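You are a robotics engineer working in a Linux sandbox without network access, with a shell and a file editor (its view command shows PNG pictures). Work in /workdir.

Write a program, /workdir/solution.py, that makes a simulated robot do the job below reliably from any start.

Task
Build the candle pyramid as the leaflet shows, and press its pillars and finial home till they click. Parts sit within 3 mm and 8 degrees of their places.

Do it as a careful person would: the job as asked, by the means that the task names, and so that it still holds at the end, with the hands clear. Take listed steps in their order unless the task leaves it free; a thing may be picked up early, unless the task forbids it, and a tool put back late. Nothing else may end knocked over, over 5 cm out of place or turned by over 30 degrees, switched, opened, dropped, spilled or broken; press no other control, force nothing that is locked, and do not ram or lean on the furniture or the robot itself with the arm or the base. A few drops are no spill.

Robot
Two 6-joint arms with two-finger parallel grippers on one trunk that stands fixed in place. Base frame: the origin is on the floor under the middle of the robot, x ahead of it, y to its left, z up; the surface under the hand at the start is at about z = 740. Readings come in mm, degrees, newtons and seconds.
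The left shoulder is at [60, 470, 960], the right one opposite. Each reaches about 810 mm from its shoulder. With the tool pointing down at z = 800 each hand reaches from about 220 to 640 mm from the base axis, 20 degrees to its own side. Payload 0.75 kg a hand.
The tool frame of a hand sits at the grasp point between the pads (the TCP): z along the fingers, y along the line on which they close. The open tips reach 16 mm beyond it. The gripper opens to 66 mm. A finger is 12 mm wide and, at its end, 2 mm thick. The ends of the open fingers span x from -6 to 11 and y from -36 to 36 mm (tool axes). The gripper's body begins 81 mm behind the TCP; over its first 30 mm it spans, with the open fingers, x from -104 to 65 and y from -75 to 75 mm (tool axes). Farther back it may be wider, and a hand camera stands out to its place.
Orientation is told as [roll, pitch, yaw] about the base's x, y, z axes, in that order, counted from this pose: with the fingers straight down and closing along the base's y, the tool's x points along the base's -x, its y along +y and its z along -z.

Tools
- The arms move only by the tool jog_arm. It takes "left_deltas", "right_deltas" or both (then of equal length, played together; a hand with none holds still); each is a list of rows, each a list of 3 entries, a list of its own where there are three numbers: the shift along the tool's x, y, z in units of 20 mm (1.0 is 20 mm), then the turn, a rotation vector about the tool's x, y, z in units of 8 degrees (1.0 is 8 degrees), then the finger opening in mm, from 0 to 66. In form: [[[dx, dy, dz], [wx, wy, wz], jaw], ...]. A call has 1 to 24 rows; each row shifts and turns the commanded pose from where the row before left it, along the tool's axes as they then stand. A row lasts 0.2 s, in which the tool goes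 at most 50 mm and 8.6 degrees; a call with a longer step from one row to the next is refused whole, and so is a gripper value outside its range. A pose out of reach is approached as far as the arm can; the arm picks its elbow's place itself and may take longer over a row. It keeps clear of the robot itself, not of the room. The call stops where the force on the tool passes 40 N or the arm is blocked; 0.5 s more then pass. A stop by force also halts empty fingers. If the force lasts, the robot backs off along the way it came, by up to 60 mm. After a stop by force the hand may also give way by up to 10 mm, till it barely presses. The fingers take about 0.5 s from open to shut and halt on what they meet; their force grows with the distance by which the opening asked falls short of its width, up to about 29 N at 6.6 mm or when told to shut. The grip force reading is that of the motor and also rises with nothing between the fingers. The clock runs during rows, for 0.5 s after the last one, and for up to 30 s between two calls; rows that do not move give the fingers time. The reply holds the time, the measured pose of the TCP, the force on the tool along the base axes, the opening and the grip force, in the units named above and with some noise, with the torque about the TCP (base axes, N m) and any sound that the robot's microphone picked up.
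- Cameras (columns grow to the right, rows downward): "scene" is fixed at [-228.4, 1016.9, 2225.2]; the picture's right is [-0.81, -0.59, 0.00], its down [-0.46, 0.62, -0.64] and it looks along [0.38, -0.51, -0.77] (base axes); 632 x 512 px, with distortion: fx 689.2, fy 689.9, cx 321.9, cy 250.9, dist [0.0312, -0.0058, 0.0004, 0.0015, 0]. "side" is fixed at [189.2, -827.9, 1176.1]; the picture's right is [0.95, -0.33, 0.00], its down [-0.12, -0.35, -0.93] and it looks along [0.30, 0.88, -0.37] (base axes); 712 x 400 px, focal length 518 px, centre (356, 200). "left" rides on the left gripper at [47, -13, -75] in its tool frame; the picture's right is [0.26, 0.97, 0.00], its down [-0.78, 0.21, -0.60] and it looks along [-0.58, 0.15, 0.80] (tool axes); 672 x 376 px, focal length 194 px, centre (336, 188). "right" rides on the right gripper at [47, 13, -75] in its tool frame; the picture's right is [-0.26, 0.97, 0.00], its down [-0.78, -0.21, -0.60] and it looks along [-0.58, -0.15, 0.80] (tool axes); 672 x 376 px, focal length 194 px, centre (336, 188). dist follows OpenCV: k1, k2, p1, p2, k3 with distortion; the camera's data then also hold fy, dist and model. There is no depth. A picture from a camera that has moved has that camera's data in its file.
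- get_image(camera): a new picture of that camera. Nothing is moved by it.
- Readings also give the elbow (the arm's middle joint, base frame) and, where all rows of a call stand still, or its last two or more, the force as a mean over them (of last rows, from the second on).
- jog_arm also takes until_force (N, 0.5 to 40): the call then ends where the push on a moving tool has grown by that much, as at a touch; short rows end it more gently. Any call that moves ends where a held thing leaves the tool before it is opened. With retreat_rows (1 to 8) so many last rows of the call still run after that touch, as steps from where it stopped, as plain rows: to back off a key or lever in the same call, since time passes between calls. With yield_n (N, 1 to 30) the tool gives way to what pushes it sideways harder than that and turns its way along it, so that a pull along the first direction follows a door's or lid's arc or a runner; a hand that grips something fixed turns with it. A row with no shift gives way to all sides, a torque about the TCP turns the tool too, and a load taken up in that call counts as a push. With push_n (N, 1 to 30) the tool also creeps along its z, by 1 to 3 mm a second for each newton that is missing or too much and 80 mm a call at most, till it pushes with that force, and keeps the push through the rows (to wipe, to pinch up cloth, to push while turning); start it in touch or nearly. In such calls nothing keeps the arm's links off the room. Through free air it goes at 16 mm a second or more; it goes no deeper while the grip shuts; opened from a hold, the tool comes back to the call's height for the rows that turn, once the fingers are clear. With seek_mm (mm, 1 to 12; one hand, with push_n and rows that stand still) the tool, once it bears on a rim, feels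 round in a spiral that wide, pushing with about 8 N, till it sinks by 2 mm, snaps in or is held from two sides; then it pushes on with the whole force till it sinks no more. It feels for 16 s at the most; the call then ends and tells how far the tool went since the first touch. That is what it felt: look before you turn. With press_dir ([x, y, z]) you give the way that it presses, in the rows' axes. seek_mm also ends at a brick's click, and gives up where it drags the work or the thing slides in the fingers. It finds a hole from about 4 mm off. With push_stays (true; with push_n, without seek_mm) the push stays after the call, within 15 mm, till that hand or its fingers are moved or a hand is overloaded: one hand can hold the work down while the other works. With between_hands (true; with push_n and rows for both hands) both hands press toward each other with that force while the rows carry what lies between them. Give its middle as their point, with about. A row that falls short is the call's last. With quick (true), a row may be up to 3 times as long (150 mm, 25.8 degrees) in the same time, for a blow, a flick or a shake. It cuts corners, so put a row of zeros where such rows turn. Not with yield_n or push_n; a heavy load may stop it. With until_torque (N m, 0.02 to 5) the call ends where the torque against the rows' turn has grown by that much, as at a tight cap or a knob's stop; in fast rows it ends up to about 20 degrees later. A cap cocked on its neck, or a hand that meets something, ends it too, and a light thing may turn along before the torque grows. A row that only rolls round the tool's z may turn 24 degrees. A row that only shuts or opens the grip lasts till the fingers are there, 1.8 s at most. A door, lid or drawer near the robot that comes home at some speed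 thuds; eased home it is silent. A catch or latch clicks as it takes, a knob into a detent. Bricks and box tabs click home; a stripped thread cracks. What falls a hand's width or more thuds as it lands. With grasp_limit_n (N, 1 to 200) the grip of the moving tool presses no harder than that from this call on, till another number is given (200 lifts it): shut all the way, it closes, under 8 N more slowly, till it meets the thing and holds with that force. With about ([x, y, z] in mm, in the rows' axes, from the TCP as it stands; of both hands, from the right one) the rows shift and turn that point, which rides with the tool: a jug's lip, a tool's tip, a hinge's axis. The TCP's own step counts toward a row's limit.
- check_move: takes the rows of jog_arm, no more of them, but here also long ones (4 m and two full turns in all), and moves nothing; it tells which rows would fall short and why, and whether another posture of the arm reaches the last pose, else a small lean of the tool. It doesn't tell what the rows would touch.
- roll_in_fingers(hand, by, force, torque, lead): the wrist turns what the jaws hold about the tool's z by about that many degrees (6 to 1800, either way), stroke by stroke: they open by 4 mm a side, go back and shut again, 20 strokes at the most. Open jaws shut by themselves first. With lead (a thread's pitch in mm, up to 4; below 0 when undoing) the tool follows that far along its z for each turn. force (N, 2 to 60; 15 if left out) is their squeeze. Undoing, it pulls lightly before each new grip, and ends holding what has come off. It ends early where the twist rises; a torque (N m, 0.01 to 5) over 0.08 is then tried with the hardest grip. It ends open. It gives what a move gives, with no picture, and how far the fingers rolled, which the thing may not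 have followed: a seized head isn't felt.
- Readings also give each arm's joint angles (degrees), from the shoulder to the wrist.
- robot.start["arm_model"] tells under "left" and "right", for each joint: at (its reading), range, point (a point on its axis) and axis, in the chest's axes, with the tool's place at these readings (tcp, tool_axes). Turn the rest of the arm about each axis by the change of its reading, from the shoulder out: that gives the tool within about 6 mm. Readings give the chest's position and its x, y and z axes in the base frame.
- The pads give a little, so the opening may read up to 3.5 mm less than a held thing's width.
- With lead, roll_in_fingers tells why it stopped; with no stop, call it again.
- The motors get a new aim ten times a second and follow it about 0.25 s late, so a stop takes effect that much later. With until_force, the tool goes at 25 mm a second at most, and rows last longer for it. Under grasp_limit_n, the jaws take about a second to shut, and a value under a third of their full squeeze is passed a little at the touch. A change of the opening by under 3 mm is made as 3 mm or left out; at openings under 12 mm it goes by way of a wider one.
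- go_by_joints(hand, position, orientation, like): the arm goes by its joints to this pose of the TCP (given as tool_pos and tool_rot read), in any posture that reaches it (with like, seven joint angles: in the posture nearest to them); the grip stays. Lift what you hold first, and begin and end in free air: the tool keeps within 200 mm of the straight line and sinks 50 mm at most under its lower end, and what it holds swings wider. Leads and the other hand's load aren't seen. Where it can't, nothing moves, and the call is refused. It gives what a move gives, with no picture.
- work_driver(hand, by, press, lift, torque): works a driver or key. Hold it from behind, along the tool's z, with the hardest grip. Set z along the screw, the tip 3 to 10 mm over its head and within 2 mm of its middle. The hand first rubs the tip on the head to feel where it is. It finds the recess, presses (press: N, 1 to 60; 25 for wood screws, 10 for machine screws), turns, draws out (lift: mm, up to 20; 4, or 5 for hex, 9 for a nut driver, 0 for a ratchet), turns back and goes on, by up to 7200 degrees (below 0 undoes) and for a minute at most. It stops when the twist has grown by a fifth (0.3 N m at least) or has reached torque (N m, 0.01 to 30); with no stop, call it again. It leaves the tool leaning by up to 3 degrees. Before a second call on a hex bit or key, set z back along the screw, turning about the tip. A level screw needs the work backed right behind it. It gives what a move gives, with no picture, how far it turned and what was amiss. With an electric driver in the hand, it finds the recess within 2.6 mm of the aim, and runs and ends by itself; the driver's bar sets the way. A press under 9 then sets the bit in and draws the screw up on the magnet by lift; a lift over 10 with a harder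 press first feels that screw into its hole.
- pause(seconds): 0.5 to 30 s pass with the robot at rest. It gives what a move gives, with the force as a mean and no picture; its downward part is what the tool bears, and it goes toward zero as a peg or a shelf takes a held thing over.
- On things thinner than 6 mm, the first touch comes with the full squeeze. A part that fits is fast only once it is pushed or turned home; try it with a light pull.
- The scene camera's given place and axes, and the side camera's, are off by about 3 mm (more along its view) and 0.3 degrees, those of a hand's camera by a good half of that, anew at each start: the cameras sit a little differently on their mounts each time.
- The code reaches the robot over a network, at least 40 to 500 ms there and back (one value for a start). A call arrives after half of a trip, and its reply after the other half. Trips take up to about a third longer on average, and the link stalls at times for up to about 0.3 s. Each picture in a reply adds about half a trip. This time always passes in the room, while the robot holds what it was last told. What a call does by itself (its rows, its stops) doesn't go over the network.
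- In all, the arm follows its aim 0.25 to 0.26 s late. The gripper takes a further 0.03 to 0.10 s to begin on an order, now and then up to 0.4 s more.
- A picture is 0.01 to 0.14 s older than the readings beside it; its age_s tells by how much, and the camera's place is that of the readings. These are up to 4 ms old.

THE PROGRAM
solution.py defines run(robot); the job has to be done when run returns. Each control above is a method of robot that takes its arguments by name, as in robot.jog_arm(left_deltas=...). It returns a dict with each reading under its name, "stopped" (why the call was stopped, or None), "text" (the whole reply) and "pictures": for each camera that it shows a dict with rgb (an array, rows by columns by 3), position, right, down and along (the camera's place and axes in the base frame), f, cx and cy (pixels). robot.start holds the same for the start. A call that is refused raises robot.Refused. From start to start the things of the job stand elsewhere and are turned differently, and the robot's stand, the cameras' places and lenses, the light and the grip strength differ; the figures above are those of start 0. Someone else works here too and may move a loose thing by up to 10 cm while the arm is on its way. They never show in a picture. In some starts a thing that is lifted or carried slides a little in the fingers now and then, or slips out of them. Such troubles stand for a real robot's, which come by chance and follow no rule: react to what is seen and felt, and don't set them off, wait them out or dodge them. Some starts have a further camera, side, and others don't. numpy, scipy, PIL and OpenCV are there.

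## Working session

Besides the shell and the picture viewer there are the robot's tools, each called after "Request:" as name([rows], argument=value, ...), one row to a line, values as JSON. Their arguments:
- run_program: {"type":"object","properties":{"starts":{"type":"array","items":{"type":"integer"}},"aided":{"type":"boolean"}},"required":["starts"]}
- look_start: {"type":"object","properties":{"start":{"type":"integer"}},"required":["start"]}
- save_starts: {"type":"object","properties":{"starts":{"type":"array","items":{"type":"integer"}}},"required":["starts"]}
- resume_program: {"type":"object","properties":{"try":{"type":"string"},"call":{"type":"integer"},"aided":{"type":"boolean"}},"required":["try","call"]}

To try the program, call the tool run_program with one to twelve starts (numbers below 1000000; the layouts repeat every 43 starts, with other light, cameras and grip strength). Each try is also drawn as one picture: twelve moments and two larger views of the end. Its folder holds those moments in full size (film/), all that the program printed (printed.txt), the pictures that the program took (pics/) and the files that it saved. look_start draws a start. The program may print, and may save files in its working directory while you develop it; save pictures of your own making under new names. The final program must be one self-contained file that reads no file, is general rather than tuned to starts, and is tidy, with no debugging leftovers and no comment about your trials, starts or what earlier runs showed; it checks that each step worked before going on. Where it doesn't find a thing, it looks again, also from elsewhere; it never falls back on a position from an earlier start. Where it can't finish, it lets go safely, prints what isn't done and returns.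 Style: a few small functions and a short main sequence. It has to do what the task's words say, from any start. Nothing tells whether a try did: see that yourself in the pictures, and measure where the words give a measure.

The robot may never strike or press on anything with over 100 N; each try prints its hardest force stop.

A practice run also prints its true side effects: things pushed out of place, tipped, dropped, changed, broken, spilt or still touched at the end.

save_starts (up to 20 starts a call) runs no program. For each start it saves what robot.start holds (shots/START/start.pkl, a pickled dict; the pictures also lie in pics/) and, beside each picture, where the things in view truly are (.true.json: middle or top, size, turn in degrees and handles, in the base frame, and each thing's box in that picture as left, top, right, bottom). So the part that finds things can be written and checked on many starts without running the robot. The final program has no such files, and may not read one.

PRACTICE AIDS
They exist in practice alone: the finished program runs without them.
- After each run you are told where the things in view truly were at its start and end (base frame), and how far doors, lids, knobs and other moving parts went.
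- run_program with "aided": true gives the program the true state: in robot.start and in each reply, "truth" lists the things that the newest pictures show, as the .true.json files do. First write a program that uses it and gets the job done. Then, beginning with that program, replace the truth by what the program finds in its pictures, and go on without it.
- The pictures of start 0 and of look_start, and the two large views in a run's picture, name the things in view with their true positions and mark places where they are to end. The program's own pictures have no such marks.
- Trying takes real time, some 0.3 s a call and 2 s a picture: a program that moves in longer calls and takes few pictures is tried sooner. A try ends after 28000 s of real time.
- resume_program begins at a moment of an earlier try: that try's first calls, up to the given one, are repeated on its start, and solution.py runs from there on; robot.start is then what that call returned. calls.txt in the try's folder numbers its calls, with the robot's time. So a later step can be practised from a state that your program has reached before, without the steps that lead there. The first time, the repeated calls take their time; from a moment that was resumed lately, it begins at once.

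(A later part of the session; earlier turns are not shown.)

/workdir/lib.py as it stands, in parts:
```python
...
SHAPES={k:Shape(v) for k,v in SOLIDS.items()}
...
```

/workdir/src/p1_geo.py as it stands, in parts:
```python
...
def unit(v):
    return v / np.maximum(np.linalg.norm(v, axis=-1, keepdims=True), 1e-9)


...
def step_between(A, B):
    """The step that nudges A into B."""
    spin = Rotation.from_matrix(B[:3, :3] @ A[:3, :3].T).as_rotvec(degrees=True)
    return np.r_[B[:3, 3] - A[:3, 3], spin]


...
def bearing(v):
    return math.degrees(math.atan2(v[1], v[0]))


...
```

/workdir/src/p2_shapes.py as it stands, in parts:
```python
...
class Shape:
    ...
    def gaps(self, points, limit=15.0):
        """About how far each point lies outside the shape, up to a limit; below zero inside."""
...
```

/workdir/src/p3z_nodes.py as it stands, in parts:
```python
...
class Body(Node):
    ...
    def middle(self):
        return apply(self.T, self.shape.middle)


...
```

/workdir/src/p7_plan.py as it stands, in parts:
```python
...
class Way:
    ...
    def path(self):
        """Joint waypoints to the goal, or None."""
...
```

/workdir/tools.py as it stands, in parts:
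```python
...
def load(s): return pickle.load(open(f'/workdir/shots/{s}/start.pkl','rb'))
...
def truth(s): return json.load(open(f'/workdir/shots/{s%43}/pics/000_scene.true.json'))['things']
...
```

```bash
cd /tmp; cat > st3.py <<'E'
import sys,re,glob,numpy as np,collections
run=sys.argv[1];np.set_printoptions(precision=1,suppress=True,linewidth=200)
def vecs(l): return [np.array(x.split(),float) for x in re.findall(r'\[([-\d\. e+]+)\]',l.split(']',1)[1])]
R=collections.defaultdict(list)
for f in sorted(glob.glob(f'/workdir/runs/{run}_start*/out.txt')):
    s=f.split('start')[1].split('/')[0];cur=None
    for l in open(f):
        if not l.startswith('['): continue
        w=l.split(']',1)[1].split();n=l[1:].split()[0]
        if not w: continue
        if w[0]=='PLAN': cur=dict(kind=w[1],s=s,n=n,held=[],blocks=[],last=None,side=w[2])
        elif cur is None: continue
        elif w[0]=='held': cur['held'].append(vecs(l)[0])
        elif w[0]=='at': cur['last']=vecs(l)
        elif w[0]=='BLOCKED': cur['blocks'].append(float(w[-1]))
        elif w[0]=='SITS' and cur['last'] is not None:
            cur['sits']=vecs(l)[0];R[cur['kind']].append(cur);cur=None
for k,L in R.items():
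    if len(sys.argv)>2 and k not in sys.argv[2]: continue
    z=np.array([c['last'][1][2]-2.5 for c in L]);F=np.array([c['last'][2][2] for c in L])
    H1=np.array([c['held'][0] for c in L]);H=np.array([np.sum(c['held'][1:4],0) for c in L])
    print(f'{k:10s} n{len(L)} bottom {z.mean():.1f}+-{z.std():.1f} F {F.mean():.1f} first',H1.mean(0),'sd',H1.std(0),'later',H.mean(0),'sd',H.std(0),'blocked',sum(len(c['blocks'])>0 for c in L),'h',np.round([c['blocks'][0] for c in L if c['blocks']],1))
    if len(sys.argv)>2:
        for c in L: print('  ',c['s'],c['n'],c['side'],'z %.1f F %.1f'%(c['last'][1][2]-2.5,c['last'][2][2]),c['held'][0],np.sum(c['held'][1:4],0),c['blocks'],c['sits'])
E
python3 st3.py 015; python3 st3.py 015 vane,candle
```

```text
turntable  n12 bottom -0.7+-0.5 F 5.1 first [-0.2 -0.1  0.1 -0.1 -0.5  0.2] sd [0.4 0.2 0.3 0.9 0.6 2.2] later [ 0.  -0.   0.4  0.2 -0.2  0.5] sd [0.3 0.1 0.9 0.7 0.3 1.9] blocked 3 h [-3.1 -1.  -1.3]
fir        n12 bottom -0.3+-0.4 F 3.5 first [ 0.2 -0.  -0.3 -0.9 -1.2  0.5] sd [0.4 0.1 0.4 0.7 0.8 0.4] later [ 0.1 -0.  -0.2 -0.2 -0.3  0.1] sd [0.1 0.  0.3 0.4 0.3 0.2] blocked 0 h []
toadstool  n12 bottom -1.2+-0.5 F 3.6 first [-0.1 -0.2  0.2  0.4 -0.2 -0.2] sd [0.3 0.3 0.4 1.1 0.4 0.5] later [-0.4 -0.1  1.2 -0.1 -0.2 -0. ] sd [0.5 0.1 1.5 0.3 1.1 0.3] blocked 2 h [-3.5 -3.1]
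snowman    n12 bottom -1.3+-0.7 F 3.0 first [-0.6 -0.2  0.4  0.3 -0.1 -0.2] sd [0.8 0.1 0.4 0.5 0.5 0.2] later [-0.2 -0.1  0.3 -0.1  0.   0. ] sd [0.1 0.1 0.2 0.2 0.3 0.2] blocked 0 h []
candle     n39 bottom -0.5+-0.7 F 4.7 first [-0.3 -0.1  0.   0.1 -1.5 -0.1] sd [0.4 0.2 0.3 0.5 0.6 0.3] later [-0.5 -0.1  0.7  0.   0.3  0. ] sd [0.2 0.1 0.4 0.2 0.5 0.3] blocked 11 h [-0.5 -1.   0.2 -1.3 -0.5 -0.4 -0.9 -0.9 -2.4  0.4 -0.8]
pillar     n22 bottom 1.5+-0.5 F 5.8 first [-0.4 -0.1  0.2  0.1 -0.6 -0.1] sd [0.3 0.3 0.3 0.3 0.4 0.2] later [ 0.1  0.  -0.3  0.1 -0.1  0. ] sd [0.2 0.1 0.3 0.2 0.1 0.3] blocked 4 h [-0.1 -1.   0.2 -0.3]
yoke       n10 bottom -0.3+-0.7 F 4.9 first [-0.7  0.2  0.9  1.7 -0.6 -0.4] sd [0.3 0.2 0.7 1.4 0.3 0.5] later [-0.2  0.2  0.8 -0.8 -0.5  0.4] sd [0.2 0.1 0.6 0.6 0.4 0.3] blocked 2 h [-1.3 -1.9]
spindle    n10 bottom 1.4+-0.5 F 7.2 first [-0.2 -0.   0.4  0.   0.5 -0. ] sd [2.3 0.2 0.7 0.2 1.6 0.1] later [ 0.3  0.2 -0.  -0.1  0.4  0. ] sd [0.3 0.2 0.3 0.2 0.4 0.3] blocked 6 h [ 1.5 -0.4  1.8  3.5 -0.9 -0.8]
hub        n10 bottom 0.5+-0.5 F 6.3 first [-0.4  0.2  0.1 -0.  -0.4 -0.2] sd [0.5 0.  0.5 0.4 0.5 0.6] later [ 0.1  0.   1.   0.  -0.4  0.1] sd [0.9 0.  1.9 0.3 1.2 0.5] blocked 0 h []
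finial     n5 bottom 2.6+-0.3 F 6.3 first [ 0.4  0.   0.1 -0.1 -0.2  0.2] sd [0.4 0.1 0.3 0.3 0.3 0.2] later [ 0.2 -0.1 -0.3 -0.2 -0.7  0.3] sd [0.4 0.  0.3 0.3 1.2 0.2] blocked 1 h [0.4]
vane       n16 bottom 1.1+-1.1 F 7.6 first [-0.1  0.6 -0.4  1.2 -0.   0.5] sd [0.7 0.7 0.8 1.1 0.9 0.7] later [ 0.3 -0.1 -0.1  0.4 -0.2 -0.2] sd [0.4 0.2 1.3 0.6 1.1 0.3] blocked 3 h [1.6 1.1 2. ]
candle     n39 bottom -0.5+-0.7 F 4.7 first [-0.3 -0.1  0.   0.1 -1.5 -0.1] sd [0.4 0.2 0.3 0.5 0.6 0.3] later [-0.5 -0.1  0.7  0.   0.3  0. ] sd [0.2 0.1 0.4 0.2 0.5 0.3] blocked 11 h [-0.5 -1.   0.2 -1.3 -0.5 -0.4 -0.9 -0.9 -2.4  0.4 -0.8]
   259 134 right z -0.5 F 2.4 [ 0.  -0.3  0.5  0.8 -1.6 -0.4] [-0.2 -0.1  0.1  0.   0.4 -0.2] [-0.5] [ 0.1 -0.1  0.1  0.9]
   260 127 right z -0.9 F 3.6 [-1.4 -0.1 -0.3  0.1 -2.1 -0.2] [-0.8 -0.2  1.1  0.2  0.8 -0.2] [] [ 0.   0.1 -1.4  0.6]
   260 147 right z -0.0 F 3.6 [-0.5  0.2 -0.4 -0.7 -1.8 -0. ] [-0.5 -0.2  0.7  0.3  0.4  0.2] [] [ 0.1  0.  -0.7  0.3]
   260 170 right z -0.7 F 0.7 [-0.2  0.1  0.4 -0.5 -1.4  0.3] [-0.8 -0.2  0.9 -0.2  0.1 -0.5] [] [-0.  -0.1 -0.2  1.1]
   260 194 right z -1.1 F 6.5 [-0.4  0.   0.4 -0.2 -2.5 -0.2] [-0.4 -0.2  0.8  0.5  1.   0.4] [] [-0.  -0.  -0.9  0.6]
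   266 139 right z -0.6 F 4.4 [-0.2 -0.1  0.3 -0.1 -1.5 -0.1] [-0.1 -0.1  0.4  0.   0.9 -0.1] [] [ 0.   0.1 -0.1  0.3]
   266 162 right z -1.1 F 5.7 [-0.  -0.3  0.2  0.8 -1.8 -0.4] [-0.5 -0.2  0.8  0.1  0.4  0.3] [] [ 0.  -0.  -0.7  0.4]
   266 186 right z 0.2 F 9.3 [-0.1 -0.  -0.5 -0.4 -0.8 -0.1] [-0.  -0.2  1.8  0.3 -0.   0.3] [] [-0.1  0.2 -0.7  1.3]
   266 207 right z -0.9 F 8.1 [ 0.3 -0.5 -0.3  0.8 -0.6 -0.1] [-0.3 -0.1  0.9 -0.2 -0.1 -0.3] [] [-0.2  0.3 -1.   1.1]
   269 149 right z -0.1 F 5.6 [-0.4 -0.3 -0.2  0.6 -2.2 -0.8] [-0.4 -0.   0.8  0.1  0.5  0.4] [] [ 0.1  0.  -0.9  0.4]
   269 171 right z -1.1 F 2.0 [ 0.  -0.1  0.  -0.  -0.8 -0.1] [-0.7 -0.1  0.8 -0.  -0.3 -0.2] [-1.0, -0.9] [-0.1  0.  -0.7  0.8]
   269 206 right z -1.0 F 4.8 [ 0.  -0.2 -0.1  0.5 -0.9 -0. ] [-0.6 -0.2  1.2  0.1  0.  -0.2] [0.2] [-0.1 -0.2 -1.2  0.8]
   269 236 right z -0.6 F 6.8 [ 0.  -0.2  0.2  0.3 -1.1 -0.2] [-0.6 -0.3  0.7  0.3  0.4 -0.1] [] [ 0.   0.1 -0.7  0.8]
   272 137 right z -1.6 F 4.4 [-1.5 -0.2 -0.2  0.2 -1.9 -0.1] [-0.3 -0.2  0.9 -0.2  1.6 -0.8] [-1.3, -0.4] [ 0.1  0.1 -0.9  0. ]
   272 173 right z -1.0 F 5.9 [ 0.4 -0.4  0.2  0.7 -1.3 -0.3] [-0.6 -0.1  0.6  0.2 -0.4  0. ] [] [-0.   0.1 -0.8  0.8]
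   272 198 right z -0.6 F 6.6 [-0.6  0.3  0.1 -0.7 -2.2  0.7] [-0.1 -0.1  0.1 -0.1  0.1 -0.3] [-0.5, -0.5] [ 0.  -0.   0.1  0.6]
   272 236 right z 0.8 F 1.1 [ 0.  -0.  -0.1 -0.2 -1.1  0.3] [-0.8 -0.1  0.8 -0.  -0.3 -0.1] [] [ 0.  -0.1 -0.3  1.3]
   276 129 right z -0.9 F 3.3 [ 0.2 -0.2  0.4  0.4 -1.9 -0.3] [-0.2 -0.1  0.4  0.2  0.2 -0. ] [-0.4] [ 0.  -0.  -0.6  0.2]
   276 160 right z 0.4 F 5.7 [-0.2  0.1  0.  -0.1 -1.3  0.2] [ 0.3  0.1 -0.3 -0.1  1.1  0.2] [] [0.  0.  0.1 0.4]
   276 183 right z -0.4 F 5.6 [ 0.2 -0.3 -0.5  0.8 -0.5 -0.5] [-0.4 -0.1  0.7 -0.2  0.5  0.1] [] [ 0.1 -0.1 -0.3  0.5]
   276 205 right z -0.4 F 7.7 [-0.4  0.  -0.5 -0.4 -1.2 -0.1] [-0.5 -0.1  0.8  0.   0.2  0.3] [] [-0.1  0.  -0.4  0.6]
   278 133 right z 0.3 F 1.8 [-0.3 -0.5  0.3  0.8 -0.4 -0.5] [-0.6 -0.1  0.6 -0.  -0.7 -0.3] [] [ 0.1  0.1 -0.7  1. ]
   278 155 right z 0.5 F 7.1 [-0.1 -0.1 -0.4 -0.  -0.7 -0.1] [-0.9 -0.2  0.9  0.1 -0.5 -0. ] [] [-0.  -0.  -0.8  0.6]
   278 175 right z -0.2 F 7.7 [-0.9 -0.5 -0.7  0.9 -1.5 -0.5] [-0.7 -0.2  0.8  0.2  0.7  0.4] [] [-0.2 -0.1 -0.8  0.5]
   278 195 right z -0.6 F 5.7 [-0.2 -0.3  0.3  0.5 -2.  -0.3] [-0.3 -0.1  0.5  0.2  0.5  0.4] [-0.9] [ 0.   0.  -0.2  0.8]
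   285 143 right z -0.5 F 1.7 [-0.4 -0.3  0.1  0.3 -0.8 -0.3] [-0.3 -0.1  0.4 -0.   0.4 -0.2] [] [-0.1 -0.  -0.6  0.3]
   285 166 right z 0.2 F 6.3 [-0.2 -0.  -0.2 -0.3 -0.9 -0.1] [-0.5 -0.1  0.1  0.2 -0.7  0. ] [] [ 0.2 -0.1  0.2  0.7]
   285 188 right z -0.3 F 8.0 [-1.1  0.1 -0.3 -0.5 -1.4  0.1] [-0.5 -0.1  0.8 -0.1  0.5 -0.2] [] [ 0.   0.1 -0.8  0.6]
   285 212 right z -0.1 F 6.8 [-0.4 -0.1 -0.1 -0.  -1.5 -0.1] [-0.4 -0.1  0.7 -0.2  0.2 -0. ] [] [ 0.1 -0.  -0.7  0.6]
   289 155 right z -0.3 F 2.1 [-0.3  0.   0.3 -0.4 -1.8 -0.1] [-0.5 -0.1  0.7  0.1  0.7  0.4] [] [ 0.1  0.  -0.9  0.6]
   289 179 right z -1.6 F 1.5 [-0.1  0.   0.  -0.3 -1.4 -0. ] [-0.7 -0.2  1.2  0.3  0.3  0.4] [-0.9, -0.9] [ 0.1  0.1 -0.9  0.1]
   289 218 right z -1.1 F 3.7 [-0.2  0.3  0.8 -0.6 -2.2  0.5] [-0.5 -0.2  0.9  0.1  1.4 -0.2] [] [-0.1 -0.  -1.1  1.1]
   289 242 right z -1.0 F 5.5 [-0.8 -0.4  0.4  0.9 -2.1 -0.9] [-0.1  0.1  0.5 -0.1  0.6  0.1] [-2.4, -0.4] [-0.2  0.1  0.2  0.7]
   293 126 right z -0.9 F 5.3 [-0.6 -0.2  0.   0.  -1.4 -0.1] [-0.7 -0.2  1.2  0.2  0.5  0.1] [] [ 0.1  0.  -0.8  0.9]
   293 150 right z -1.2 F 4.6 [ 0.1 -0.3  0.1  0.5 -0.9 -0.2] [-0.7 -0.1  1.  -0.2 -0.  -0.2] [] [-0.   0.1 -0.9  0.4]
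   295 164 right z 1.9 F 2.9 [-1.  -0.1  0.6  0.1 -1.3  0.1] [-0.7 -0.1  0.9  0.2  0.6  0.6] [] [ 0.1  0.1 -0.7  1.4]
   295 184 right z -0.2 F 3.7 [-0.6  0.1 -0.1 -0.4 -1.9  0.1] [-0.6 -0.1  1.1 -0.2  0.5 -0.2] [] [ 0.1 -0.  -1.1  0.5]
   295 205 right z -0.4 F 3.7 [-0.8 -0.2  0.5  0.4 -2.5 -0.3] [-0.6  0.1  1.  -0.4  0.7  0.2] [0.4] [-0.1  0.  -0.9  0.5]
   295 232 right z -1.0 F 3.3 [-0.7  0.2  0.2 -0.2 -2.1  0.5] [-0.4 -0.1  0.9  0.   0.3 -0.5] [-0.8, 0.4] [-0.2 -0.  -0.1  0.8]
vane       n16 bottom 1.1+-1.1 F 7.6 first [-0.1  0.6 -0.4  1.2 -0.   0.5] sd [0.7 0.7 0.8 1.1 0.9 0.7] later [ 0.3 -0.1 -0.1  0.4 -0.2 -0.2] sd [0.4 0.2 1.3 0.6 1.1 0.3] blocked 3 h [1.6 1.1 2. ]
   266 375 left z 1.1 F 7.8 [-0.2  0.4 -0.4  1.4 -0.   0.1] [ 0.4  0.   3.5 -1.1 -3.8  0. ] [] [-0.2  0.1  0.6  1. ]
   266 396 left z 1.2 F 11.1 [-0.1  0.7 -0.3  1.3 -0.1  0.6] [ 0.3  0.  -0.2  0.4 -0.1 -0.2] [] [-0.1  0.2  0.6  2.7]
   271 406 left z 1.5 F 5.7 [-0.7  0.6 -0.2  1.1 -0.6  0.4] [ 0.2  0.1  0.5  0.1 -1.1 -0. ] [] [-0.8  0.4  0.5  2.6]
   271 426 left z 2.1 F 3.8 [-0.2  0.1 -1.   1.9  0.6 -0.5] [ 0.  -0.2 -0.7  0.8  0.4 -0.5] [] [-0.2 -0.1  0.7  0.7]
   271 447 left z 1.4 F 7.9 [-0.7  1.5 -0.5  2.6 -0.1  1.7] [ 0.4 -0.  -0.1  0.6 -0.2 -0.4] [] [-0.5 -0.1  0.3  1.7]
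   271 469 left z -0.4 F 1.3 [ 1.  -0.2  0.5  0.8  0.4  0.2] [ 0.  -0.4  0.1  0.5 -0.1  0.4] [1.6, 1.7, 1.6] [-0.2 -0.1  0.5  1. ]
   271 508 left z -0.6 F 7.7 [ 1.1 -0.1  0.5  0.7  1.2 -0. ] [ 0.3  0.1  1.1 -0.1  0.2 -0.1] [1.1, -4.1, 1.3] [-0.2  0.2  0.5  1.8]
   276 392 left z -0.6 F 4.7 [-2.1  0.7 -2.6 -0.7 -2.   0.4] [ 0.6 -0.4 -2.3  1.   1.8 -0.5] [] [-0.2  0.   0.   1.1]
   278 457 left z 1.0 F 7.6 [-0.   0.1 -0.4  0.7  0.2 -0.2] [ 0.3  0.1  0.5 -0.1 -0.9  0.1] [] [-0.2  0.1  0.3  1.1]
   278 482 left z 1.8 F 10.0 [ 0.2  1.4 -0.2  2.4 -0.2  1.4] [-0.1 -0.  -0.3  1.1 -0.  -0.3] [] [-0.3  0.   0.6  1.3]
   278 505 left z 0.8 F 5.8 [-0.1  0.5  0.1  0.8 -0.6  0.3] [ 0.2  0.1  0.2  0.  -0.   0. ] [] [ 0.   0.3 -0.1  0.8]
   278 530 left z 0.6 F 4.0 [ 0.4 -0.6  0.   1.3  0.8 -0.2] [ 0.   0.3  0.1 -0.3  0.3 -0.3] [2.0, 1.7, 1.6] [ 0.1 -0.2  1.2  0.2]
   289 493 left z 3.1 F 13.9 [-0.3  1.   0.1  1.5 -1.1  1.1] [ 1.8 -0.4 -2.8  1.8  0.7 -1.1] [] [-0.3  0.2  0.5  2.4]
   289 515 left z 0.8 F 10.8 [-0.7  0.4 -0.8 -0.2  0.8  0.4] [ 0.4 -0.1 -0.2  0.9  0.4 -0.5] [] [-0.1  0.3  0.4  1.7]
   293 412 left z 3.2 F 9.2 [-0.2  2.3 -1.8  4.2  1.1  2.1] [-0.1 -0.1 -0.3  0.7 -0.6 -0.2] [] [-0.   0.1  0.9  1.1]
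   293 433 left z 0.8 F 10.9 [ 0.9  0.5  0.9  0.1 -1.1  0.4] [ 0.3 -0.1 -0.4 -0.1  0.1 -0.1] [] [-0.3  0.2 -0.4  1.4]
```

```bash
cd /tmp; cat > t51.py <<'E'
import sys;sys.path.insert(0,'/workdir')
from lib import *
import pickle,lib,__main__
for s in range(43):
    try: shop=pickle.load(open(f'/tmp/shop{s}.pkl','rb'))
    except Exception as e: continue
    o=['(%d,%d h%d z%d %s)'%(*b.middle[:2],bearing(b.T[:3,0]),b.middle[2],b.T[2,:3].round(2)) for b in shop.all('vane') if b.parent is None]
    if o: print(s,*o)
print()
for s in (260,285,295,278,293,276):
    last=None
    for f in sorted(glob.glob(f'/workdir/runs/015_start{s}/ck*.pkl'),key=lambda f:int(f.split('ck')[1][:-4])):
        n=int(f.split('ck')[1][:-4])
        if n<370: continue
        shop=pickle.load(open(f,'rb'))
        o=['(%d,%d h%d z%d %s)'%(*b.middle[:2],bearing(b.T[:3,0]),b.middle[2],b.T[2,:3].round(2)) for b in shop.all('vane') if b.parent is None]
        new=[x for x,b in zip(o,[b for b in shop.all('vane') if b.parent is None]) if last is None or all(np.abs(step_between(b.T,T)).max()>3 for T in last)]
        last=[b.T for b in shop.all('vane')]
        if new: print(s,n,*new)
E
python3 t51.py
```

```text
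1 (351,388 h-149 z749 [ 0.05 -0.96  0.27])
2 (667,510 h90 z749 [ 0.06 -0.96  0.26])
3 (605,252 h63 z751 [-0.12 -0.68  0.72]) (359,455 h-15 z755 [-0.11 -0.34  0.93])
4 (303,488 h-96 z753 [ 0.02 -0.86  0.52]) (578,296 h-163 z750 [-0.03 -0.94  0.33])
5 (368,381 h-70 z754 [ 0.13 -0.94  0.31])
6 (354,384 h-126 z748 [-0.21 -0.64  0.74]) (665,389 h-45 z753 [ 0.18 -0.96 -0.2 ])
7 (322,476 h-69 z752 [ 0.01 -0.85  0.53])
9 (616,374 h166 z751 [-0.12 -0.67  0.73]) (670,499 h-55 z750 [ 0.17 -0.98  0.03])
10 (376,430 h39 z759 [ 0.04 -0.61  0.79]) (655,478 h-95 z752 [ 0.2  -0.98  0.04])
11 (344,243 h-102 z751 [ 0.17 -0.99  0.02]) (365,481 h83 z750 [ 0.16 -0.99  0.02])
12 (323,293 h-4 z754 [ 0.15 -0.95  0.29]) (603,429 h-101 z754 [ 0.14 -0.96  0.26])
15 (372,355 h52 z750 [ 0.17 -0.99  0.03])
18 (344,261 h-97 z751 [ 0.17 -0.99  0.02]) (665,349 h86 z750 [-0.15 -0.64  0.75])
19 (646,99 h42 z754 [ 0.14 -0.97  0.22])
21 (537,252 h36 z753 [ 0.14 -0.95  0.27])
22 (601,407 h-98 z751 [-0.09 -0.72  0.69]) (671,156 h157 z750 [ 0.16 -0.99  0.03])
24 (603,390 h-145 z753 [ 0.12 -0.92  0.37])
25 (676,399 h-136 z755 [ 0.27 -0.96  0.04])
26 (328,393 h-36 z756 [-0.1  -0.3   0.95])
27 (678,353 h-89 z753 [ 0.03 -0.95  0.3 ])
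28 (616,225 h176 z751 [-0.01 -0.95  0.31])
29 (382,530 h-121 z752 [-0.06 -0.76  0.65])
32 (345,350 h-116 z750 [-0.22 -0.45  0.87])
33 (660,386 h-106 z751 [ 0.2  -0.98  0.02])
35 (303,354 h-97 z752 [ 0.02 -0.86  0.51]) (618,541 h85 z748 [-0.09 -0.84  0.54]) (383,528 h-161 z759 [ 0.04 -0.57  0.82]) (344,439 h-17 z752 [-0.12 -0.67  0.73])
37 (659,419 h-96 z753 [ 0.24 -0.97  0.06])
39 (319,381 h-56 z754 [ 0.14 -0.94  0.3 ])
40 (618,436 h-49 z749 [ 0.15 -0.99  0.03]) (291,233 h72 z750 [ 0.16 -0.99  0.01])

260 373 (670,510 h90 z749 [ 0.07 -0.96  0.26])
260 389 (419,279 h43 z758 [ 0.13 -0.99  0.01])
260 404 (420,276 h136 z760 [ 0.17 -0.99  0.03])
260 419 (420,293 h139 z761 [ 0.18 -0.98  0.03])
285 384 (677,354 h-87 z752 [-0.01 -0.96  0.28])
285 401 (446,206 h-41 z758 [ 0.17 -0.99  0.04])
285 476 (447,206 h-39 z758 [ 0.15 -0.99  0.04])
285 491 (374,484 h50 z753 [ 0.17 -0.99  0.03])
285 506 (444,206 h-40 z758 [ 0.16 -0.99  0.03])
295 405 (657,418 h-94 z752 [ 0.16 -0.99  0.03])
295 445 (422,247 h-44 z760 [ 0.21 -0.93  0.29])
295 461 (419,245 h5 z760 [ 0.12 -0.99  0.04])
295 477 (418,246 h1 z758 [ 0.15 -0.99  0.05])
278 449 (427,158 h-130 z754 [-0.16  0.71 -0.68])
278 618 (443,320 h-91 z758 [ 0.09 -0.99  0.05])
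278 633 (564,317 h-178 z760 [ 0.16 -0.99  0.03])
278 664 (461,316 h-178 z760 [ 0.18 -0.98  0.03])
278 680 (462,316 h135 z759 [ 0.13 -0.99  0.04])
278 695 (566,314 h-177 z760 [ 0.17 -0.98  0.03])
293 388 (618,541 h85 z748 [-0.1  -0.84  0.54]) (303,355 h-97 z752 [ 0.01 -0.85  0.53]) (383,529 h-161 z759 [ 0.04 -0.56  0.83]) (344,440 h-17 z752 [-0.12 -0.67  0.73])
293 488 (620,547 h83 z749 [-0.05 -0.89  0.46])
293 509 (549,392 h-13 z758 [ 0.16 -0.99  0.05])
293 524 (400,397 h44 z759 [ 0.13 -0.99  0.02])
293 539 (394,404 h49 z759 [ 0.16 -0.99  0.04])
276 392 (345,262 h-97 z749 [ 0.16 -0.99  0.  ]) (665,349 h86 z750 [-0.15 -0.66  0.74])
276 434 (523,478 h-80 z751 [ 0.13 -0.99  0.03])
276 449 (420,174 h138 z761 [ 0.17 -0.98  0.04])
276 464 (420,168 h141 z761 [ 0.16 -0.99  0.04])
```

```bash
cd /workdir; cat ba.py; ls -la ba.pkl coldata*.pkl; cat traincol.py | head -50; grep -c "rotor" runs/015*/out.txt
```

```text
from vt import *
import lib,time,sys
PAT=re.compile(r'(-?\d+\.?\d*)~')
class Par:
    def __init__(s):
        s.text=src('p3_parts.txt');s.v=np.array([float(x) for x in PAT.findall(s.text)]);c=iter(range(999))
        s.code=compile(PAT.sub(lambda m:'P_[%d]'%next(c),s.text),'x','exec');s.v0=s.v.copy()
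    def solids(s,v):
        g=dict(lib.G,P_=v);exec(s.code,g);S=g['SOLIDS'];S['other finger']=mirrored(S['finger']);return S
    def build(s):
        S=s.solids(s.v)
        for k in S: SHAPES[k]=Shape(S[k])
        s.d={k:{} for k in S}
        for j in range(len(s.v)):
            v=s.v.copy();v[j]+=1e-4;S2=s.solids(v)
            for k in S:
                if any(np.abs(a[1]-b[1]).max()>0 for a,b in zip(S[k],S2[k])): s.d[k][j]=((Shape(S2[k]).edges[:,:2]-SHAPES[k].edges[:,:2])/1e-4).astype('f4')
    def save(s):
        c=iter(s.v);open('/workdir/src/p3_parts.txt','w').write(PAT.sub(lambda m:('%.1f'%next(c)).replace('.0','')+'~',s.text))
def getview(x):
    v=View(x['pic'],x.get('gain',1));v.T=x['T'];return v
def bodies_of(x,S,M):
    B=S[x['scene']];F=fingers(x['T']@M[x['mount']],x['w']);return B+F
def iterate(X,S,M,M0,par,sig,shape=True,prior=1.0,damp=1.0):
    par.build();n=len(par.v);idx={}
    for k,B in S.items():
        for i,b in enumerate(B): idx[k,i]=n;n+=6
    for k in M: idx[k]=n;n+=6
    H=np.zeros((n,n));g=np.zeros(n);back=[];tot=[]
    for x in X:
        v=getview(x);B=bodies_of(x,S,M)
        for b in B:b.shape=SHAPES[b.kind]
        nb=len(B)-2;E=Edges(v,B,list(range(len(B))))
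        tool=v.T@M[x['mount']]
        E.keep(((E.body>=nb)|(E.owner<nb).all(1)))
        off,st=E.evidence(v);miss,w=soft_match(off,st,np.zeros(len(off)),sig);pull=E.pull(v)
        cols=[];Js=[]
        Jc=-E.jacobian(v,v.T[:3,3])*(E.body<nb)[:,None];Jp=np.zeros((len(w),len(par.v)))
        for i in np.unique(E.body):
            m=E.body==i;b=B[i];ei=E.source[m,0].astype(int);al=E.source[m,1:];pl=pull[m]@b.T[:3,:3]
            if shape:
                for j,d in par.d[b.kind].items(): Jp[m,j]=((d[ei,0]*(1-al)+d[ei,1]*al)*pl).sum(1)
            if i<nb: Js.append(E.jacobian(v,b.T[:3,3])*m[:,None]);cols+=range(idx[x['scene'],i],idx[x['scene'],i]+6)
        Jm=E.jacobian(v,v.T[:3,3])*(E.body>=nb)[:,None];Jm=np.c_[Jm[:,:3]@v.T[:3,:3],Jm[:,3:]@v.T[:3,:3]]
        w=w*np.where(E.body>=nb,np.where(apply(inverse(tool),E.points)[:,2]>-30,.3,.03),1)
        w=w*np.clip(220/E.depth,0,1)**2;Jp*=(E.depth<330)[:,None]
        J=np.hstack([Jp]+Js+[Jm]);cols=np.r_[np.arange(len(par.v)),cols,idx[x['mount']]+np.arange(6)].astype(int)
        W=np.diag(1/np.array([8,8,8,3,3,3.])**2);A=(Jc*w[:,None]).T@Jc;x['H']=A.copy();A+=W;Bc=(Jc*w[:,None]).T@J;gc=(Jc*w[:,None]).T@miss-W@step_between(x['T0'],x['T'])
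        Ai=np.linalg.inv(A);H[np.ix_(cols,cols)]+=(J*w[:,None]).T@J-Bc.T@Ai@Bc;g[cols]+=(J*w[:,None]).T@miss-Bc.T@Ai@gc
        back.append((Ai,Bc,gc,cols));m=E.body<nb;x['q']=w[m].mean() if m.any() else 0;x['n']=m.sum();tot.append((w[m].sum(),m.sum(),(w*miss**2)[m].sum()))
    k=len(par.v);H[np.arange(k),np.arange(k)]+=prior*4;g[:k]-=(par.v-par.v0)*.5
    for key,B in S.items():
        for i,b in enumerate(B):
            a=idx[key,i];W=np.diag(20/np.array(b.sig,float)**2);H[a:a+6,a:a+6]+=W;g[a:a+6]-=W@step_between(b.T0,b.T)
    for key in M:
        a=idx[key];W=np.diag(100/np.array([1.5,1.5,1.5,.2,.2,.2])**2);H[a:a+6,a:a+6]+=W;g[a:a+6]-=W@mstep(M0[key],M[key])
    d=np.linalg.solve(H,g)*damp;par.v+=np.clip(d[:k],-np.maximum(.12*np.abs(par.v),.2),np.maximum(.12*np.abs(par.v),.2));par.info=np.diag(H)[:k]
    for key,B in S.items():
        for i,b in enumerate(B): b.T=nudged(b.T,d[idx[key,i]:idx[key,i]+6])
    for key in M: M[key]=nudged(np.eye(4),d[idx[key]:idx[key]+6])@M[key]
    for x,(Ai,Bc,gc,cols) in zip(X,back): x['T']=nudged(x['T'],Ai@(gc*damp-Bc@d[cols]))
    t=np.sum(tot,0);print('sig',sig,'inl %.3f rms %.3f'%(t[0]/t[1],np.sqrt(t[2]/t[0])),'dpar %.2f'%np.abs(d[:k]).max(),flush=True)
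def mstep(A,B): return step_between(np.eye(4),B@inverse(A))
def setup(B):
    for b in B:
        b.T0=b.T.copy()
        b.sig={'right board':(3,3,.001,.001,.001,1),'left board':(3,3,.001,.001,.001,1),'base':(.3,.3,.001,.001,.001,.5),'turntable':(.3,.3,.01,.05,.05,1),'hub':(.3,.3,.01,.01,.01,2),
          'candle':(.5,.5,.01,.2,.2,.01),'pillar':(3,3,.01,1,1,.01),'spindle':(3,3,.01,2,2,.01),'yoke':(.3,.3,.01,.05,.05,.3),'vane':(2,2,.5,1,1,1)}.get(b.kind,(.4,.4,.01,.1,.1,.01))
    return B
def dump(X,S,M,M0): pickle.dump(([{k:v for k,v in x.items() if k!='pic'} for x in X],{k:[{a:v for a,v in vars(b).items() if a!='shape'} for b in B] for k,B in S.items()},M,M0),open('/workdir/ba.pkl','wb'))
def undump():
    X,S,M,M0=pickle.load(open('/workdir/ba.pkl','rb'));C={}
    for x in X:
        if x['run'] not in C:C[x['run']]=runpics(x['run'])
        x['pic']=C[x['run']][x['i']]
    for k in S:
        B=[]
        for d in S[k]: b=Body(d['kind'],d['T']);b.__dict__.update(d);B.append(b)
        S[k]=B
    return X,S,M,M0
-rw-r--r-- 1 agent agent   603591 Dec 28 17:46 ba.pkl
-rw-r--r-- 1 agent agent 11581444 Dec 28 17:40 coldata.pkl
-rw-r--r-- 1 agent agent 18996409 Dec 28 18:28 coldata2.pkl
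from vt import *
import glob
D=pickle.load(open('/workdir/coldata.pkl','rb'));gain=pickle.load(open('/workdir/gain.pkl','rb'));rng=np.random.default_rng(0)
rgb=np.concatenate([np.minimum(d[1]*gain[d[0]],255) for d in D]);c=np.concatenate([d[2] for d in D]);kind=np.full(len(c),'old','U12')
for fn in sorted(glob.glob('/workdir/coldata[2-9].pkl')):
    D=pickle.load(open(fn,'rb'));rgb=np.r_[rgb,np.minimum(np.concatenate([d[2] for d in D]),255)];c=np.r_[c,np.concatenate([d[3] for d in D])];kind=np.r_[kind,np.concatenate([d[4] for d in D])]
F=colour_features(rgb);out=[]
for k,name in enumerate('TABLE BOARD WOOD BLADE WHITE RED GREEN BRASS HOLE BLACK'.split()):
    fs=[]
    for kd in np.unique(kind[c==k]):
        f=F[(c==k)&(kind==kd)];n=int(min(6000,60*len(f)**.5))*(kd!='leaflet')+1;fs.append(f[rng.integers(len(f),size=n)])
    f=np.concatenate(fs);K={TABLE:2,BOARD:3,WOOD:3,BLADE:2,WHITE:3,RED:3}.get(k,2)
    q=np.quantile(f[:,0],np.linspace(.08,.85,K));mu=np.array([np.median(f[np.abs(f[:,0]-a)<.08],0) for a in q]);C=np.array([np.diag([.04,.005,.01])]*K);pi=np.ones(K)/K
    for it in range(25):
        m2=np.array([np.einsum('ni,ij,nj->n',f-mu[j],np.linalg.inv(C[j]),f-mu[j]) for j in range(K)]).T
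        p=pi*np.linalg.det(C)**-.5*(1+m2/6)**-4.5;r=p/(p.sum(1,keepdims=True)+.15);u=9/(6+m2);w=r*u
        mu=(w.T@f)/w.sum(0)[:,None];pi=r.sum(0)/r.sum()*.5+.5/K
        C=np.array([((f-mu[j])*w[:,j:j+1]).T@(f-mu[j])/r[:,j].sum()+np.diag([.006,.0003,.0005]) for j in range(K)])
    for j in range(K):
        g=np.exp(mu[j,0]-(mu[j,1]+mu[j,2])/3);print(name,(c==k).sum(),np.round(pi[j],2),np.round(np.array([g*np.exp(mu[j,1]),g,g*np.exp(mu[j,2])])-10),np.round(np.sqrt(np.diag(C[j])),2))
        out.append((k,np.round(mu[j],2).tolist(),np.round(np.linalg.cholesky(np.linalg.inv(C[j])),1).tolist()))
json.dump(out,open('/workdir/colours.json','w'))
import lib;lib.COLOURS=out;T=colour_table();l=np.minimum(rgb,255).astype(int)//4;code=(l[:,0]*64+l[:,1])*64+l[:,2]
print(np.round([T[code[c==k]].mean(0) for k in range(10)],2))
for kd,k in (('base',WOOD),('vane',BLADE),('snowman',WHITE),('toadstool',WHITE),('toadstool',RED),('leaflet',WHITE)): print(kd,k,T[code[(c==k)&(kind==kd)]].mean(0).round(2))
runs/015_start259/out.txt:0
runs/015_start260/out.txt:0
runs/015_start266/out.txt:0
runs/015_start269/out.txt:0
runs/015_start271/out.txt:1
runs/015_start272/out.txt:0
runs/015_start276/out.txt:0
runs/015_start278/out.txt:0
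runs/015_start285/out.txt:0
runs/015_start289/out.txt:0
runs/015_start293/out.txt:0
runs/015_start295/out.txt:0
```

```bash
cd /tmp; cat > t52.py <<'E'
import sys;sys.path.insert(0,'/workdir')
from lib import *
from scipy.spatial import ConvexHull
def stable(kind):
    S=SHAPES[kind];rng=np.random.default_rng(0);lo,hi=S.low.min(0),S.high.max(0);P=rng.uniform(lo,hi,(600000,3));P=P[S.gaps(P,1)<0];c=P.mean(0);print(kind,'com',c,'vol',len(P)/6e5*np.prod(hi-lo))
    H=ConvexHull(S.vertices);N=np.unique(H.equations.round(3),axis=0)
    for e in N:
        n,d=e[:3],e[3];V=S.vertices[np.abs(S.vertices@n+d)<.15];u=unit(np.cross(n,[.3,.5,.8]));v=np.cross(n,u)
        try: h=ConvexHull(np.c_[V@u,V@v])
        except Exception: continue
        m=-(h.equations[:,:2]@[c@u,c@v]+h.equations[:,2]).max();ht=-(c@n+d)
        if m>-3 and h.volume>100: print('  up',-n,'margin %.1f height %.1f tip angle %.0f'%(m,ht,np.degrees(np.arctan2(m,ht))))
stable('vane')
E
python3 t52.py; python3 - <<'E'
import sys;sys.path.insert(0,'/workdir')
from tools import *
for s in (6,3,18,9,35,11,4):
    print(s,[(x['centre'],x.get('size'),x['tilt'],x['yaw'],x.get('foot_top_z')) for x in truth(s) if x['name']=='vane'])
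E
```

```text
vane com [33.   -0.05  8.  ] vol 6100.946888447382
  up [ 1. -0. -0.] margin 2.5 height 36.9 tip angle 4
  up [ 1.    0.   -0.01] margin 2.5 height 36.9 tip angle 4
  up [ 0.16 -0.99  0.  ] margin -1.4 height 8.5 tip angle -9
  up [ 0.16  0.99 -0.  ] margin 1.5 height 8.4 tip angle 10
  up [ 0.16 -0.99  0.02] margin 1.6 height 8.5 tip angle 11
  up [ 0.    0.83 -0.55] margin 3.3 height 7.8 tip angle 23
  up [-0.    0.28 -0.96] margin -3.0 height 10.6 tip angle -16
  up [ 0.   -0.93  0.37] margin -1.8 height 9.9 tip angle -10
  up [-0.07  0.73 -0.68] margin -1.8 height 8.3 tip angle -12
  up [-0.1   0.67 -0.74] margin -1.7 height 8.5 tip angle -11
  up [-0.13 -0.8   0.59] margin -1.2 height 10.7 tip angle -6
  up [-0.19 -0.69  0.7 ] margin -0.9 height 11.0 tip angle -5
6 [([348.0, 385.0, 747.0], [95.0, 32.0, 40.0], 43, -127.0, [712.0, 782.0]), ([438.0, 313.0, 766.0], [95.0, 32.0, 40.0], 2, -84.0, [745.0, 788.0]), ([486.0, 318.0, 766.0], [95.0, 32.0, 40.0], 2, -84.0, [745.0, 788.0]), ([534.0, 323.0, 766.0], [95.0, 32.0, 40.0], 2, -84.0, [745.0, 788.0])]
3 [([356.0, 452.0, 754.0], [95.0, 32.0, 40.0], 21, -17.0, [725.0, 784.0]), ([602.0, 247.0, 751.0], [95.0, 32.0, 40.0], 44, 63.0, [720.0, 782.0]), ([443.0, 427.0, 766.0], [95.0, 32.0, 40.0], 2, -92.0, [745.0, 788.0]), ([491.0, 425.0, 766.0], [95.0, 32.0, 40.0], 2, -92.0, [745.0, 788.0])]
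18 [([342.0, 264.0, 750.0], [95.0, 32.0, 40.0], 90, -98.0, [727.0, 774.0]), ([440.0, 314.0, 766.0], [95.0, 32.0, 40.0], 2, -88.0, [745.0, 788.0]), ([488.0, 316.0, 766.0], [95.0, 32.0, 40.0], 2, -88.0, [745.0, 788.0]), ([536.0, 317.0, 766.0], [95.0, 32.0, 40.0], 2, -88.0, [745.0, 788.0])]
9 [([378.0, 394.0, 766.0], [95.0, 32.0, 40.0], 2, -82.0, [745.0, 788.0]), ([425.0, 401.0, 766.0], [95.0, 32.0, 40.0], 2, -82.0, [745.0, 788.0]), ([473.0, 408.0, 766.0], [95.0, 32.0, 40.0], 2, -82.0, [745.0, 788.0]), ([520.0, 414.0, 766.0], [95.0, 32.0, 40.0], 2, -82.0, [745.0, 788.0])]
35 [([346.0, 441.0, 751.0], [95.0, 32.0, 40.0], 44, -17.0, [720.0, 782.0]), ([305.0, 356.0, 752.0], [95.0, 32.0, 40.0], 59, -98.0, [727.0, 776.0]), ([386.0, 531.0, 759.0], [95.0, 32.0, 40.0], 35, -162.0, [732.0, 785.0]), ([484.0, 470.0, 766.0], [95.0, 32.0, 40.0], 2, -90.0, [745.0, 788.0])]
11 [([343.0, 244.0, 750.0], [95.0, 32.0, 40.0], 90, -103.0, [727.0, 774.0]), ([365.0, 481.0, 750.0], [95.0, 32.0, 40.0], 90, 83.0, [727.0, 774.0]), ([510.0, 429.0, 766.0], [95.0, 32.0, 40.0], 2, -92.0, [745.0, 788.0]), ([558.0, 428.0, 766.0], [95.0, 32.0, 40.0], 2, -92.0, [745.0, 788.0])]
4 [([305.0, 487.0, 752.0], [95.0, 32.0, 40.0], 59, -98.0, [727.0, 776.0]), ([391.0, 481.0, 766.0], [95.0, 32.0, 40.0], 2, -90.0, [745.0, 788.0]), ([439.0, 481.0, 766.0], [95.0, 32.0, 40.0], 2, -90.0, [745.0, 788.0]), ([487.0, 480.0, 766.0], [95.0, 32.0, 40.0], 2, -90.0, [745.0, 788.0])]
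```

```bash
cd /workdir; W=150 /tmp/lg 015 272 258 312 "doubted" | head -100
```

```text
260 left (66, 0.75) True
260 SITS candle [0. -0.1 -0.3 1.33]
260 STEP pillar 1
260 PLAN pillar right 0.18 [0. -0. 103.] [0.38 0.28 -0.88] [31. 47. 61. 4. 44. -9.]
262 near pillar (213, 0.63) [14.69 13.08 -28.86 -0.12 0.04 -0.18]
264 near pillar (242, 0.60) [7.04 6.85 -10.72 0.12 -0.34 -0.12]
266 close [0.54 0.23 0.88 -0.06 0.04 0.19]
267 width 13.7 15.2
269 held (244, 0.51) [-0.68 -0.09 -0.08 0.21 -0.01 0.15] 13.7 None
269 carry 0 [51. 46. 60. 0. 45. -2.]
271 held (230, 0.51) [-0.01 -0.01 -0.08 0.04 -0.08 0.01] 13.7 (312, 0.43)
272 at [0. 0. 7.] [0.25 -1.1 -1.42 -0.06 -0. -0.06] [0.4 0.6 1.1]
273 held (229, 0.48) [0.01 -0.03 -0.07 0.06 0.04 0.04] 13.7 (331, 0.37)
274 at [0. 0. 3.5] [1.49 0.94 0.13 0.04 -0.13 0.03] [-2.6 -3.2 0.7]
275 held (228, 0.47) [0.02 0.02 -0.1 -0.05 0. -0.07] 13.7 (334, 0.36)
276 at [0. 0. 3.] [-0.4 0.15 0.18 0.03 0.1 0.12] [5.8 7. -1.]
277 at [0. 0. -4.] [-0.76 -0.77 -2.17 -0.14 -0.12 0.04] [-0.1 -1.1 1.8]
278 at [0. 0. -8.5] [1.33 1.83 0.58 0.03 -0.25 0.04] [-4.9 -5.7 0.2]
279 at [0. 0. -15.5] [3.13 2.5 3.17 0.48 -0.5 -0.05] [1.4 0.5 4.4]
282 doubted ('candle', 37, 0.02) ('pillar', 217, 0.04)
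282 moved? base 854.0 0.37 -> 0.38 [-0.09 -0.01 -0. 0. -0. -0.08]
282 moved? pillar 208.0 0.04 -> 0.05 [-1.08 3.1 0.37 1.18 -2.61 0.64]
282 left (217, 0.03) False
282 TROUBLE pillar 1 it didn't stay in its place
285 doubted ('candle', 22, 0.05) ('pillar', 97, 0.03)
285 moved? pillar 91.0 0.03 -> 0.02 [-0.35 -0.59 0.06 -0.78 0.82 -0.01]
286 astray [-0.19 -0.78 1.62 -0.12 -0.76 -0.36]
287 doubted ('pillar', 79, 0.01)
287 moved? pillar 82.0 0.01 -> 0.02 [-2.75 0.36 -0.37 0.15 1.54 0.03]
289 doubted ('candle', 22, 0.01) ('pillar', 89, 0.02)
289 moved? pillar 84.0 0.02 -> 0.01 [-1.52 1.05 -0.27 0.6 0.76 -0.08]
289 twin pillar 0.49 0.49 -0.01
289 found pillar [475. 97. 763.] [1. 0.06 0.01]
289 STEP pillar 1
289 PLAN pillar None inf
289 handier 9 of 24 1.8 inf None
289 handier 24 of 24 1.8 inf None
289 PLAN pillar right 0.2 [0. -0. 103.] [0.38 0.28 -0.88] [22. 38. 77. 10. 38. -22.]
292 near pillar (218, 0.63) [14.67 7.13 -33.06 -0.04 -0.18 -0.05]
294 near pillar (251, 0.60) [5.97 3.95 -15.06 -0.11 -0.24 0.09]
295 close [0.41 -0.33 0.37 -0.07 -0.19 0.17]
296 width 13.7 15.2
298 held (240, 0.56) [-0.36 -0.33 0.02 0.28 -1.12 -0.3] 13.7 None
298 carry 1 [63. 48. 56. 1. 49. -2.]
300 doubted ('candle', 39, 0.0)
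300 held (225, 0.49) [0.15 -0. -0.44 -0. -0.18 -0.07] 13.7 (299, 0.45)
301 at [0. 0. 7.] [1.83 -0.54 0.61 0.33 -0.17 -0.28] [0.6 1.8 1.5]
302 doubted ('candle', 40, 0.01)
302 held (228, 0.47) [0.08 0.01 -0.27 -0.01 -0.11 -0.] 13.7 (302, 0.45)
303 at [0. 0. 3.5] [1.02 -0.76 -2.66 -0.17 0.17 -0.13] [-3.6 -6.9 -0.5]
304 doubted ('candle', 39, 0.0)
304 held (224, 0.47) [0.03 0.01 -0.16 -0. -0.09 0.] 13.7 (293, 0.47)
305 at [0. 0. 3.] [0.16 -0.42 -0.59 -0.23 0.09 -0.06] [3. 4.9 -0.9]
306 at [0. 0. -4.] [0.51 1.8 -0.63 0.01 -0.12 0.26] [0.1 1. 1.4]
307 at [0. 0. -8.5] [0.69 2.86 3.45 0.35 -0.09 -0.06] [4. 6.9 -0.7]
308 at [0. 0. -15.5] [2.62 4.12 3.54 0.78 -0.4 0.06] [1.7 3.2 6.5]
310 >> None heard: thud
311 doubted ('candle', 40, 0.0) ('pillar', 218, 0.06)
311 moved? pillar 207.0 0.06 -> 0.08 [-7.33 2.1 -1.15 2.18 3.69 -0.67]
311 left (218, 0.05) False
311 TROUBLE pillar 1 it didn't stay in its place
```

```bash
cd /workdir; W=190 /tmp/lg 015 259 25 50 "found\|twin\|stand\|board \[" | head -30; echo; W=190 /tmp/lg 015 295 25 62 "found\|twin\|stand\|board \[" | head -44
```

```text
25 right board [0.53, 0.55, 0.64, 0.59, 0.67, 0.53]
25 left board [0.7, 0.63, 0.64, 0.71, 0.68, 0.6]
25 STEP the base
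27 near base (786, 0.56) [14.37 13.08 -29.18 0.31 -0.29 -0.24]
29 near base (861, 0.54) [6.78 6.59 -11.02 0.47 -0.48 -0.29]
30 close [-1.3 0.61 -0.67 0.06 -0.63 0.33]
31 width 21.6 21.4
33 held (852, 0.50) [-0.92 -0.18 1.17 0.19 -3.03 0.44] 21.6 None
33 carry 0 [58. 44. 82. -30. 38. 63.]
34 >> stopped in row 7 (right hand): the arm was blocked; the commanded pose is now the measured one stopped in row 7 (right hand): the arm was blocked; the commanded pose is now the measure
34 TROUBLE the base stopped in row 7 (right hand): the arm was blocked; the commanded pose is now the measured one
35 STEP the base
35 carry 0 [58. 44. 82. -30. 38. 64.]
36 astray [0.48 0.19 -0.11 0.43 0.56 -0.85]
37 doubted ('base', 836, 0.04)
37 moved? base 805.0 0.04 -> 0.29 [-4.54 0.68 3.19 5.18 -10.37 10.99]
37 moved? base 807.0 0.04 -> 0.29 [-4.5 0.8 3.18 5.26 -10.41 10.94]
37 moved? base 1236.0 0.04 -> 0.06 [9.06 2.86 -2.41 -7.22 23.22 1.93]
37 moved? base 804.0 0.04 -> 0.27 [-4.54 0.03 3.1 4.64 -10.55 10.92]
37 moved? base 0.0 0.04 -> 0.0 [12.89 0. -14.5 -0. 45. 0.]
37 moved? base 822.0 0.04 -> 0.12 [-12.47 -0.32 -2.88 2.21 -33.66 8.18]
37 moved? base 799.0 0.04 -> 0.11 [-7.21 -8.7 1.28 23.52 -6.87 5.16]
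37 moved? base 888.0 0.04 -> 0.1 [-4.28 5.54 -0.18 -14.95 0.67 -3.11]
37 moved? base 805.0 0.04 -> 0.29 [-4.51 0.52 3.19 5.02 -10.53 10.93]
37 moved? base 999.0 0.04 -> 0.09 [11. 2.72 0.17 -3.53 19.31 4.91]
37 moved? base 802.0 0.04 -> 0.26 [-3.81 -0.11 2.96 4.14 -11.04 10.22]
37 moved? base 438.0 0.04 -> 0.08 [12.36 -0.69 -0.94 0.87 43.97 -0.14]
37 moved? base 853.0 0.04 -> 0.1 [-7.01 -0.14 -1.72 2.57 -32.18 5.78]
37 moved? base 828.0 0.04 -> 0.12 [-9.32 -6.06 3.49 17.55 -10.08 6.17]
37 moved? base 849.0 0.04 -> 0.1 [-4.7 5. 0.28 -14.64 -0.65 -2.17]

25 right board [0.57, 0.52, 0.65, 0.56, 0.51, 0.46]
25 left board [0.62, 0.54, 0.6, 0.66, 0.66, 0.6]
25 STEP the base
27 near base (785, 0.51) [18.86 -17.37 -21.45 -0.71 -1.01 0.29]
29 near base (842, 0.47) [7.74 -8.68 -10.61 -0.4 -0.31 0.19]
31 close [-0.47 -0.8 -0.75 -0.12 0.07 0.19]
32 width 21.6 21.4
34 held (924, 0.52) [-0.32 0.07 1.09 -0.01 -2.97 0.36] 21.6 None
34 carry 0 [-61. 48. 77. 39. 43. -78.]
35 >> stopped in row 8 (left hand): the force on the tool passed its limit at 40 N (the readings are from after the stop); the commanded pose is now the measured one stopped in row 8 (left h
35 TROUBLE the base stopped in row 8 (left hand): the force on the tool passed its limit at 40 N (the readings are from after the stop); the commanded pose is now the measured one
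36 STEP the base
36 carry 0 [-61. 48. 77. 39. 43. -79.]
37 astray [-0.62 -0.15 -0.36 0.11 1.72 0.18]
38 doubted ('base', 921, 0.04)
38 moved? base 841.0 0.04 -> 0.21 [-9.36 -0.47 4.67 4.91 -9.43 7.29]
38 moved? base 847.0 0.04 -> 0.21 [-9.37 -0.48 4.65 4.93 -9.43 7.34]
38 moved? base 1161.0 0.04 -> 0.07 [1.14 -0.79 10.79 5.62 17.39 6.26]
38 moved? base 906.0 0.04 -> 0.13 [-6.02 -0.49 3.53 1.83 -12.89 2.36]
38 moved? base 200.0 0.04 -> 0.08 [2.97 -0.13 -23.26 -0.14 48.05 -0.66]
38 moved? base 811.0 0.04 -> 0.09 [-15.13 0.61 3.46 -0.42 -31.1 7.68]
38 moved? base 1027.0 0.04 -> 0.1 [-6.14 -5.34 0.93 18.15 -0.46 4.47]
38 moved? base 748.0 0.04 -> 0.08 [-5.88 8.88 -3.41 -18.81 -7.69 6.76]
38 moved? base 864.0 0.04 -> 0.13 [-6.35 1.01 7.88 -0.55 -10.84 1.89]
38 moved? base 966.0 0.04 -> 0.09 [4.43 0.22 3.19 3.89 11.02 8.44]
38 moved? base 858.0 0.04 -> 0.2 [-1.95 0.39 2.07 4.77 -17.01 7.75]
38 moved? base 831.0 0.04 -> 0.06 [8.76 2.78 -10.02 -2.95 39.18 3.82]
38 moved? base 875.0 0.04 -> 0.12 [-3.35 0.35 3.63 3.22 -21.39 6.11]
38 moved? base 913.0 0.04 -> 0.15 [-10.03 -1.83 1.99 11.9 -7.44 13.65]
38 moved? base 810.0 0.04 -> 0.07 [-8.23 8.37 -1.77 -19.74 -16.59 1.99]
38 moved? base 965.0 0.04 -> 0.11 [3.8 0.7 7.34 2.66 -12.39 3.78]
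38 moved? base 925.0 0.04 -> 0.06 [6. 0.14 17.74 4.07 9.24 5.47]
38 moved? base 990.0 0.04 -> 0.15 [2.16 0.72 1.37 2. -21.3 2.68]
38 moved? base 173.0 0.04 -> 0.04 [14.51 0.38 0.24 0.88 41.58 0.16]
38 moved? base 946.0 0.04 -> 0.07 [-0.64 -1.17 13.48 1.97 -37.89 -0.15]
38 moved? base 845.0 0.04 -> 0.15 [1.02 -3.27 16.53 16.25 -11.15 6.62]
38 moved? base 1010.0 0.04 -> 0.06 [13.78 2.24 7.53 -13.01 9.81 -2.51]
38 held (921, 0.03) [-0.01 0. 0. -0.02 -0.01 -0.01] 20.1 None
43 doubted ('base', 820, 0.07)
43 moved? base 798.0 0.07 -> 0.23 [5.96 -0.53 0. 0. -0. -6.4]
43 left (820, 0.06) False
43 TROUBLE the base it didn't stay where it was put
45 moved? base 561.0 0.3 -> 0.68 YES [0.41 -0.25 -0. -0. -0. -19.15]
45 STEP the base
```

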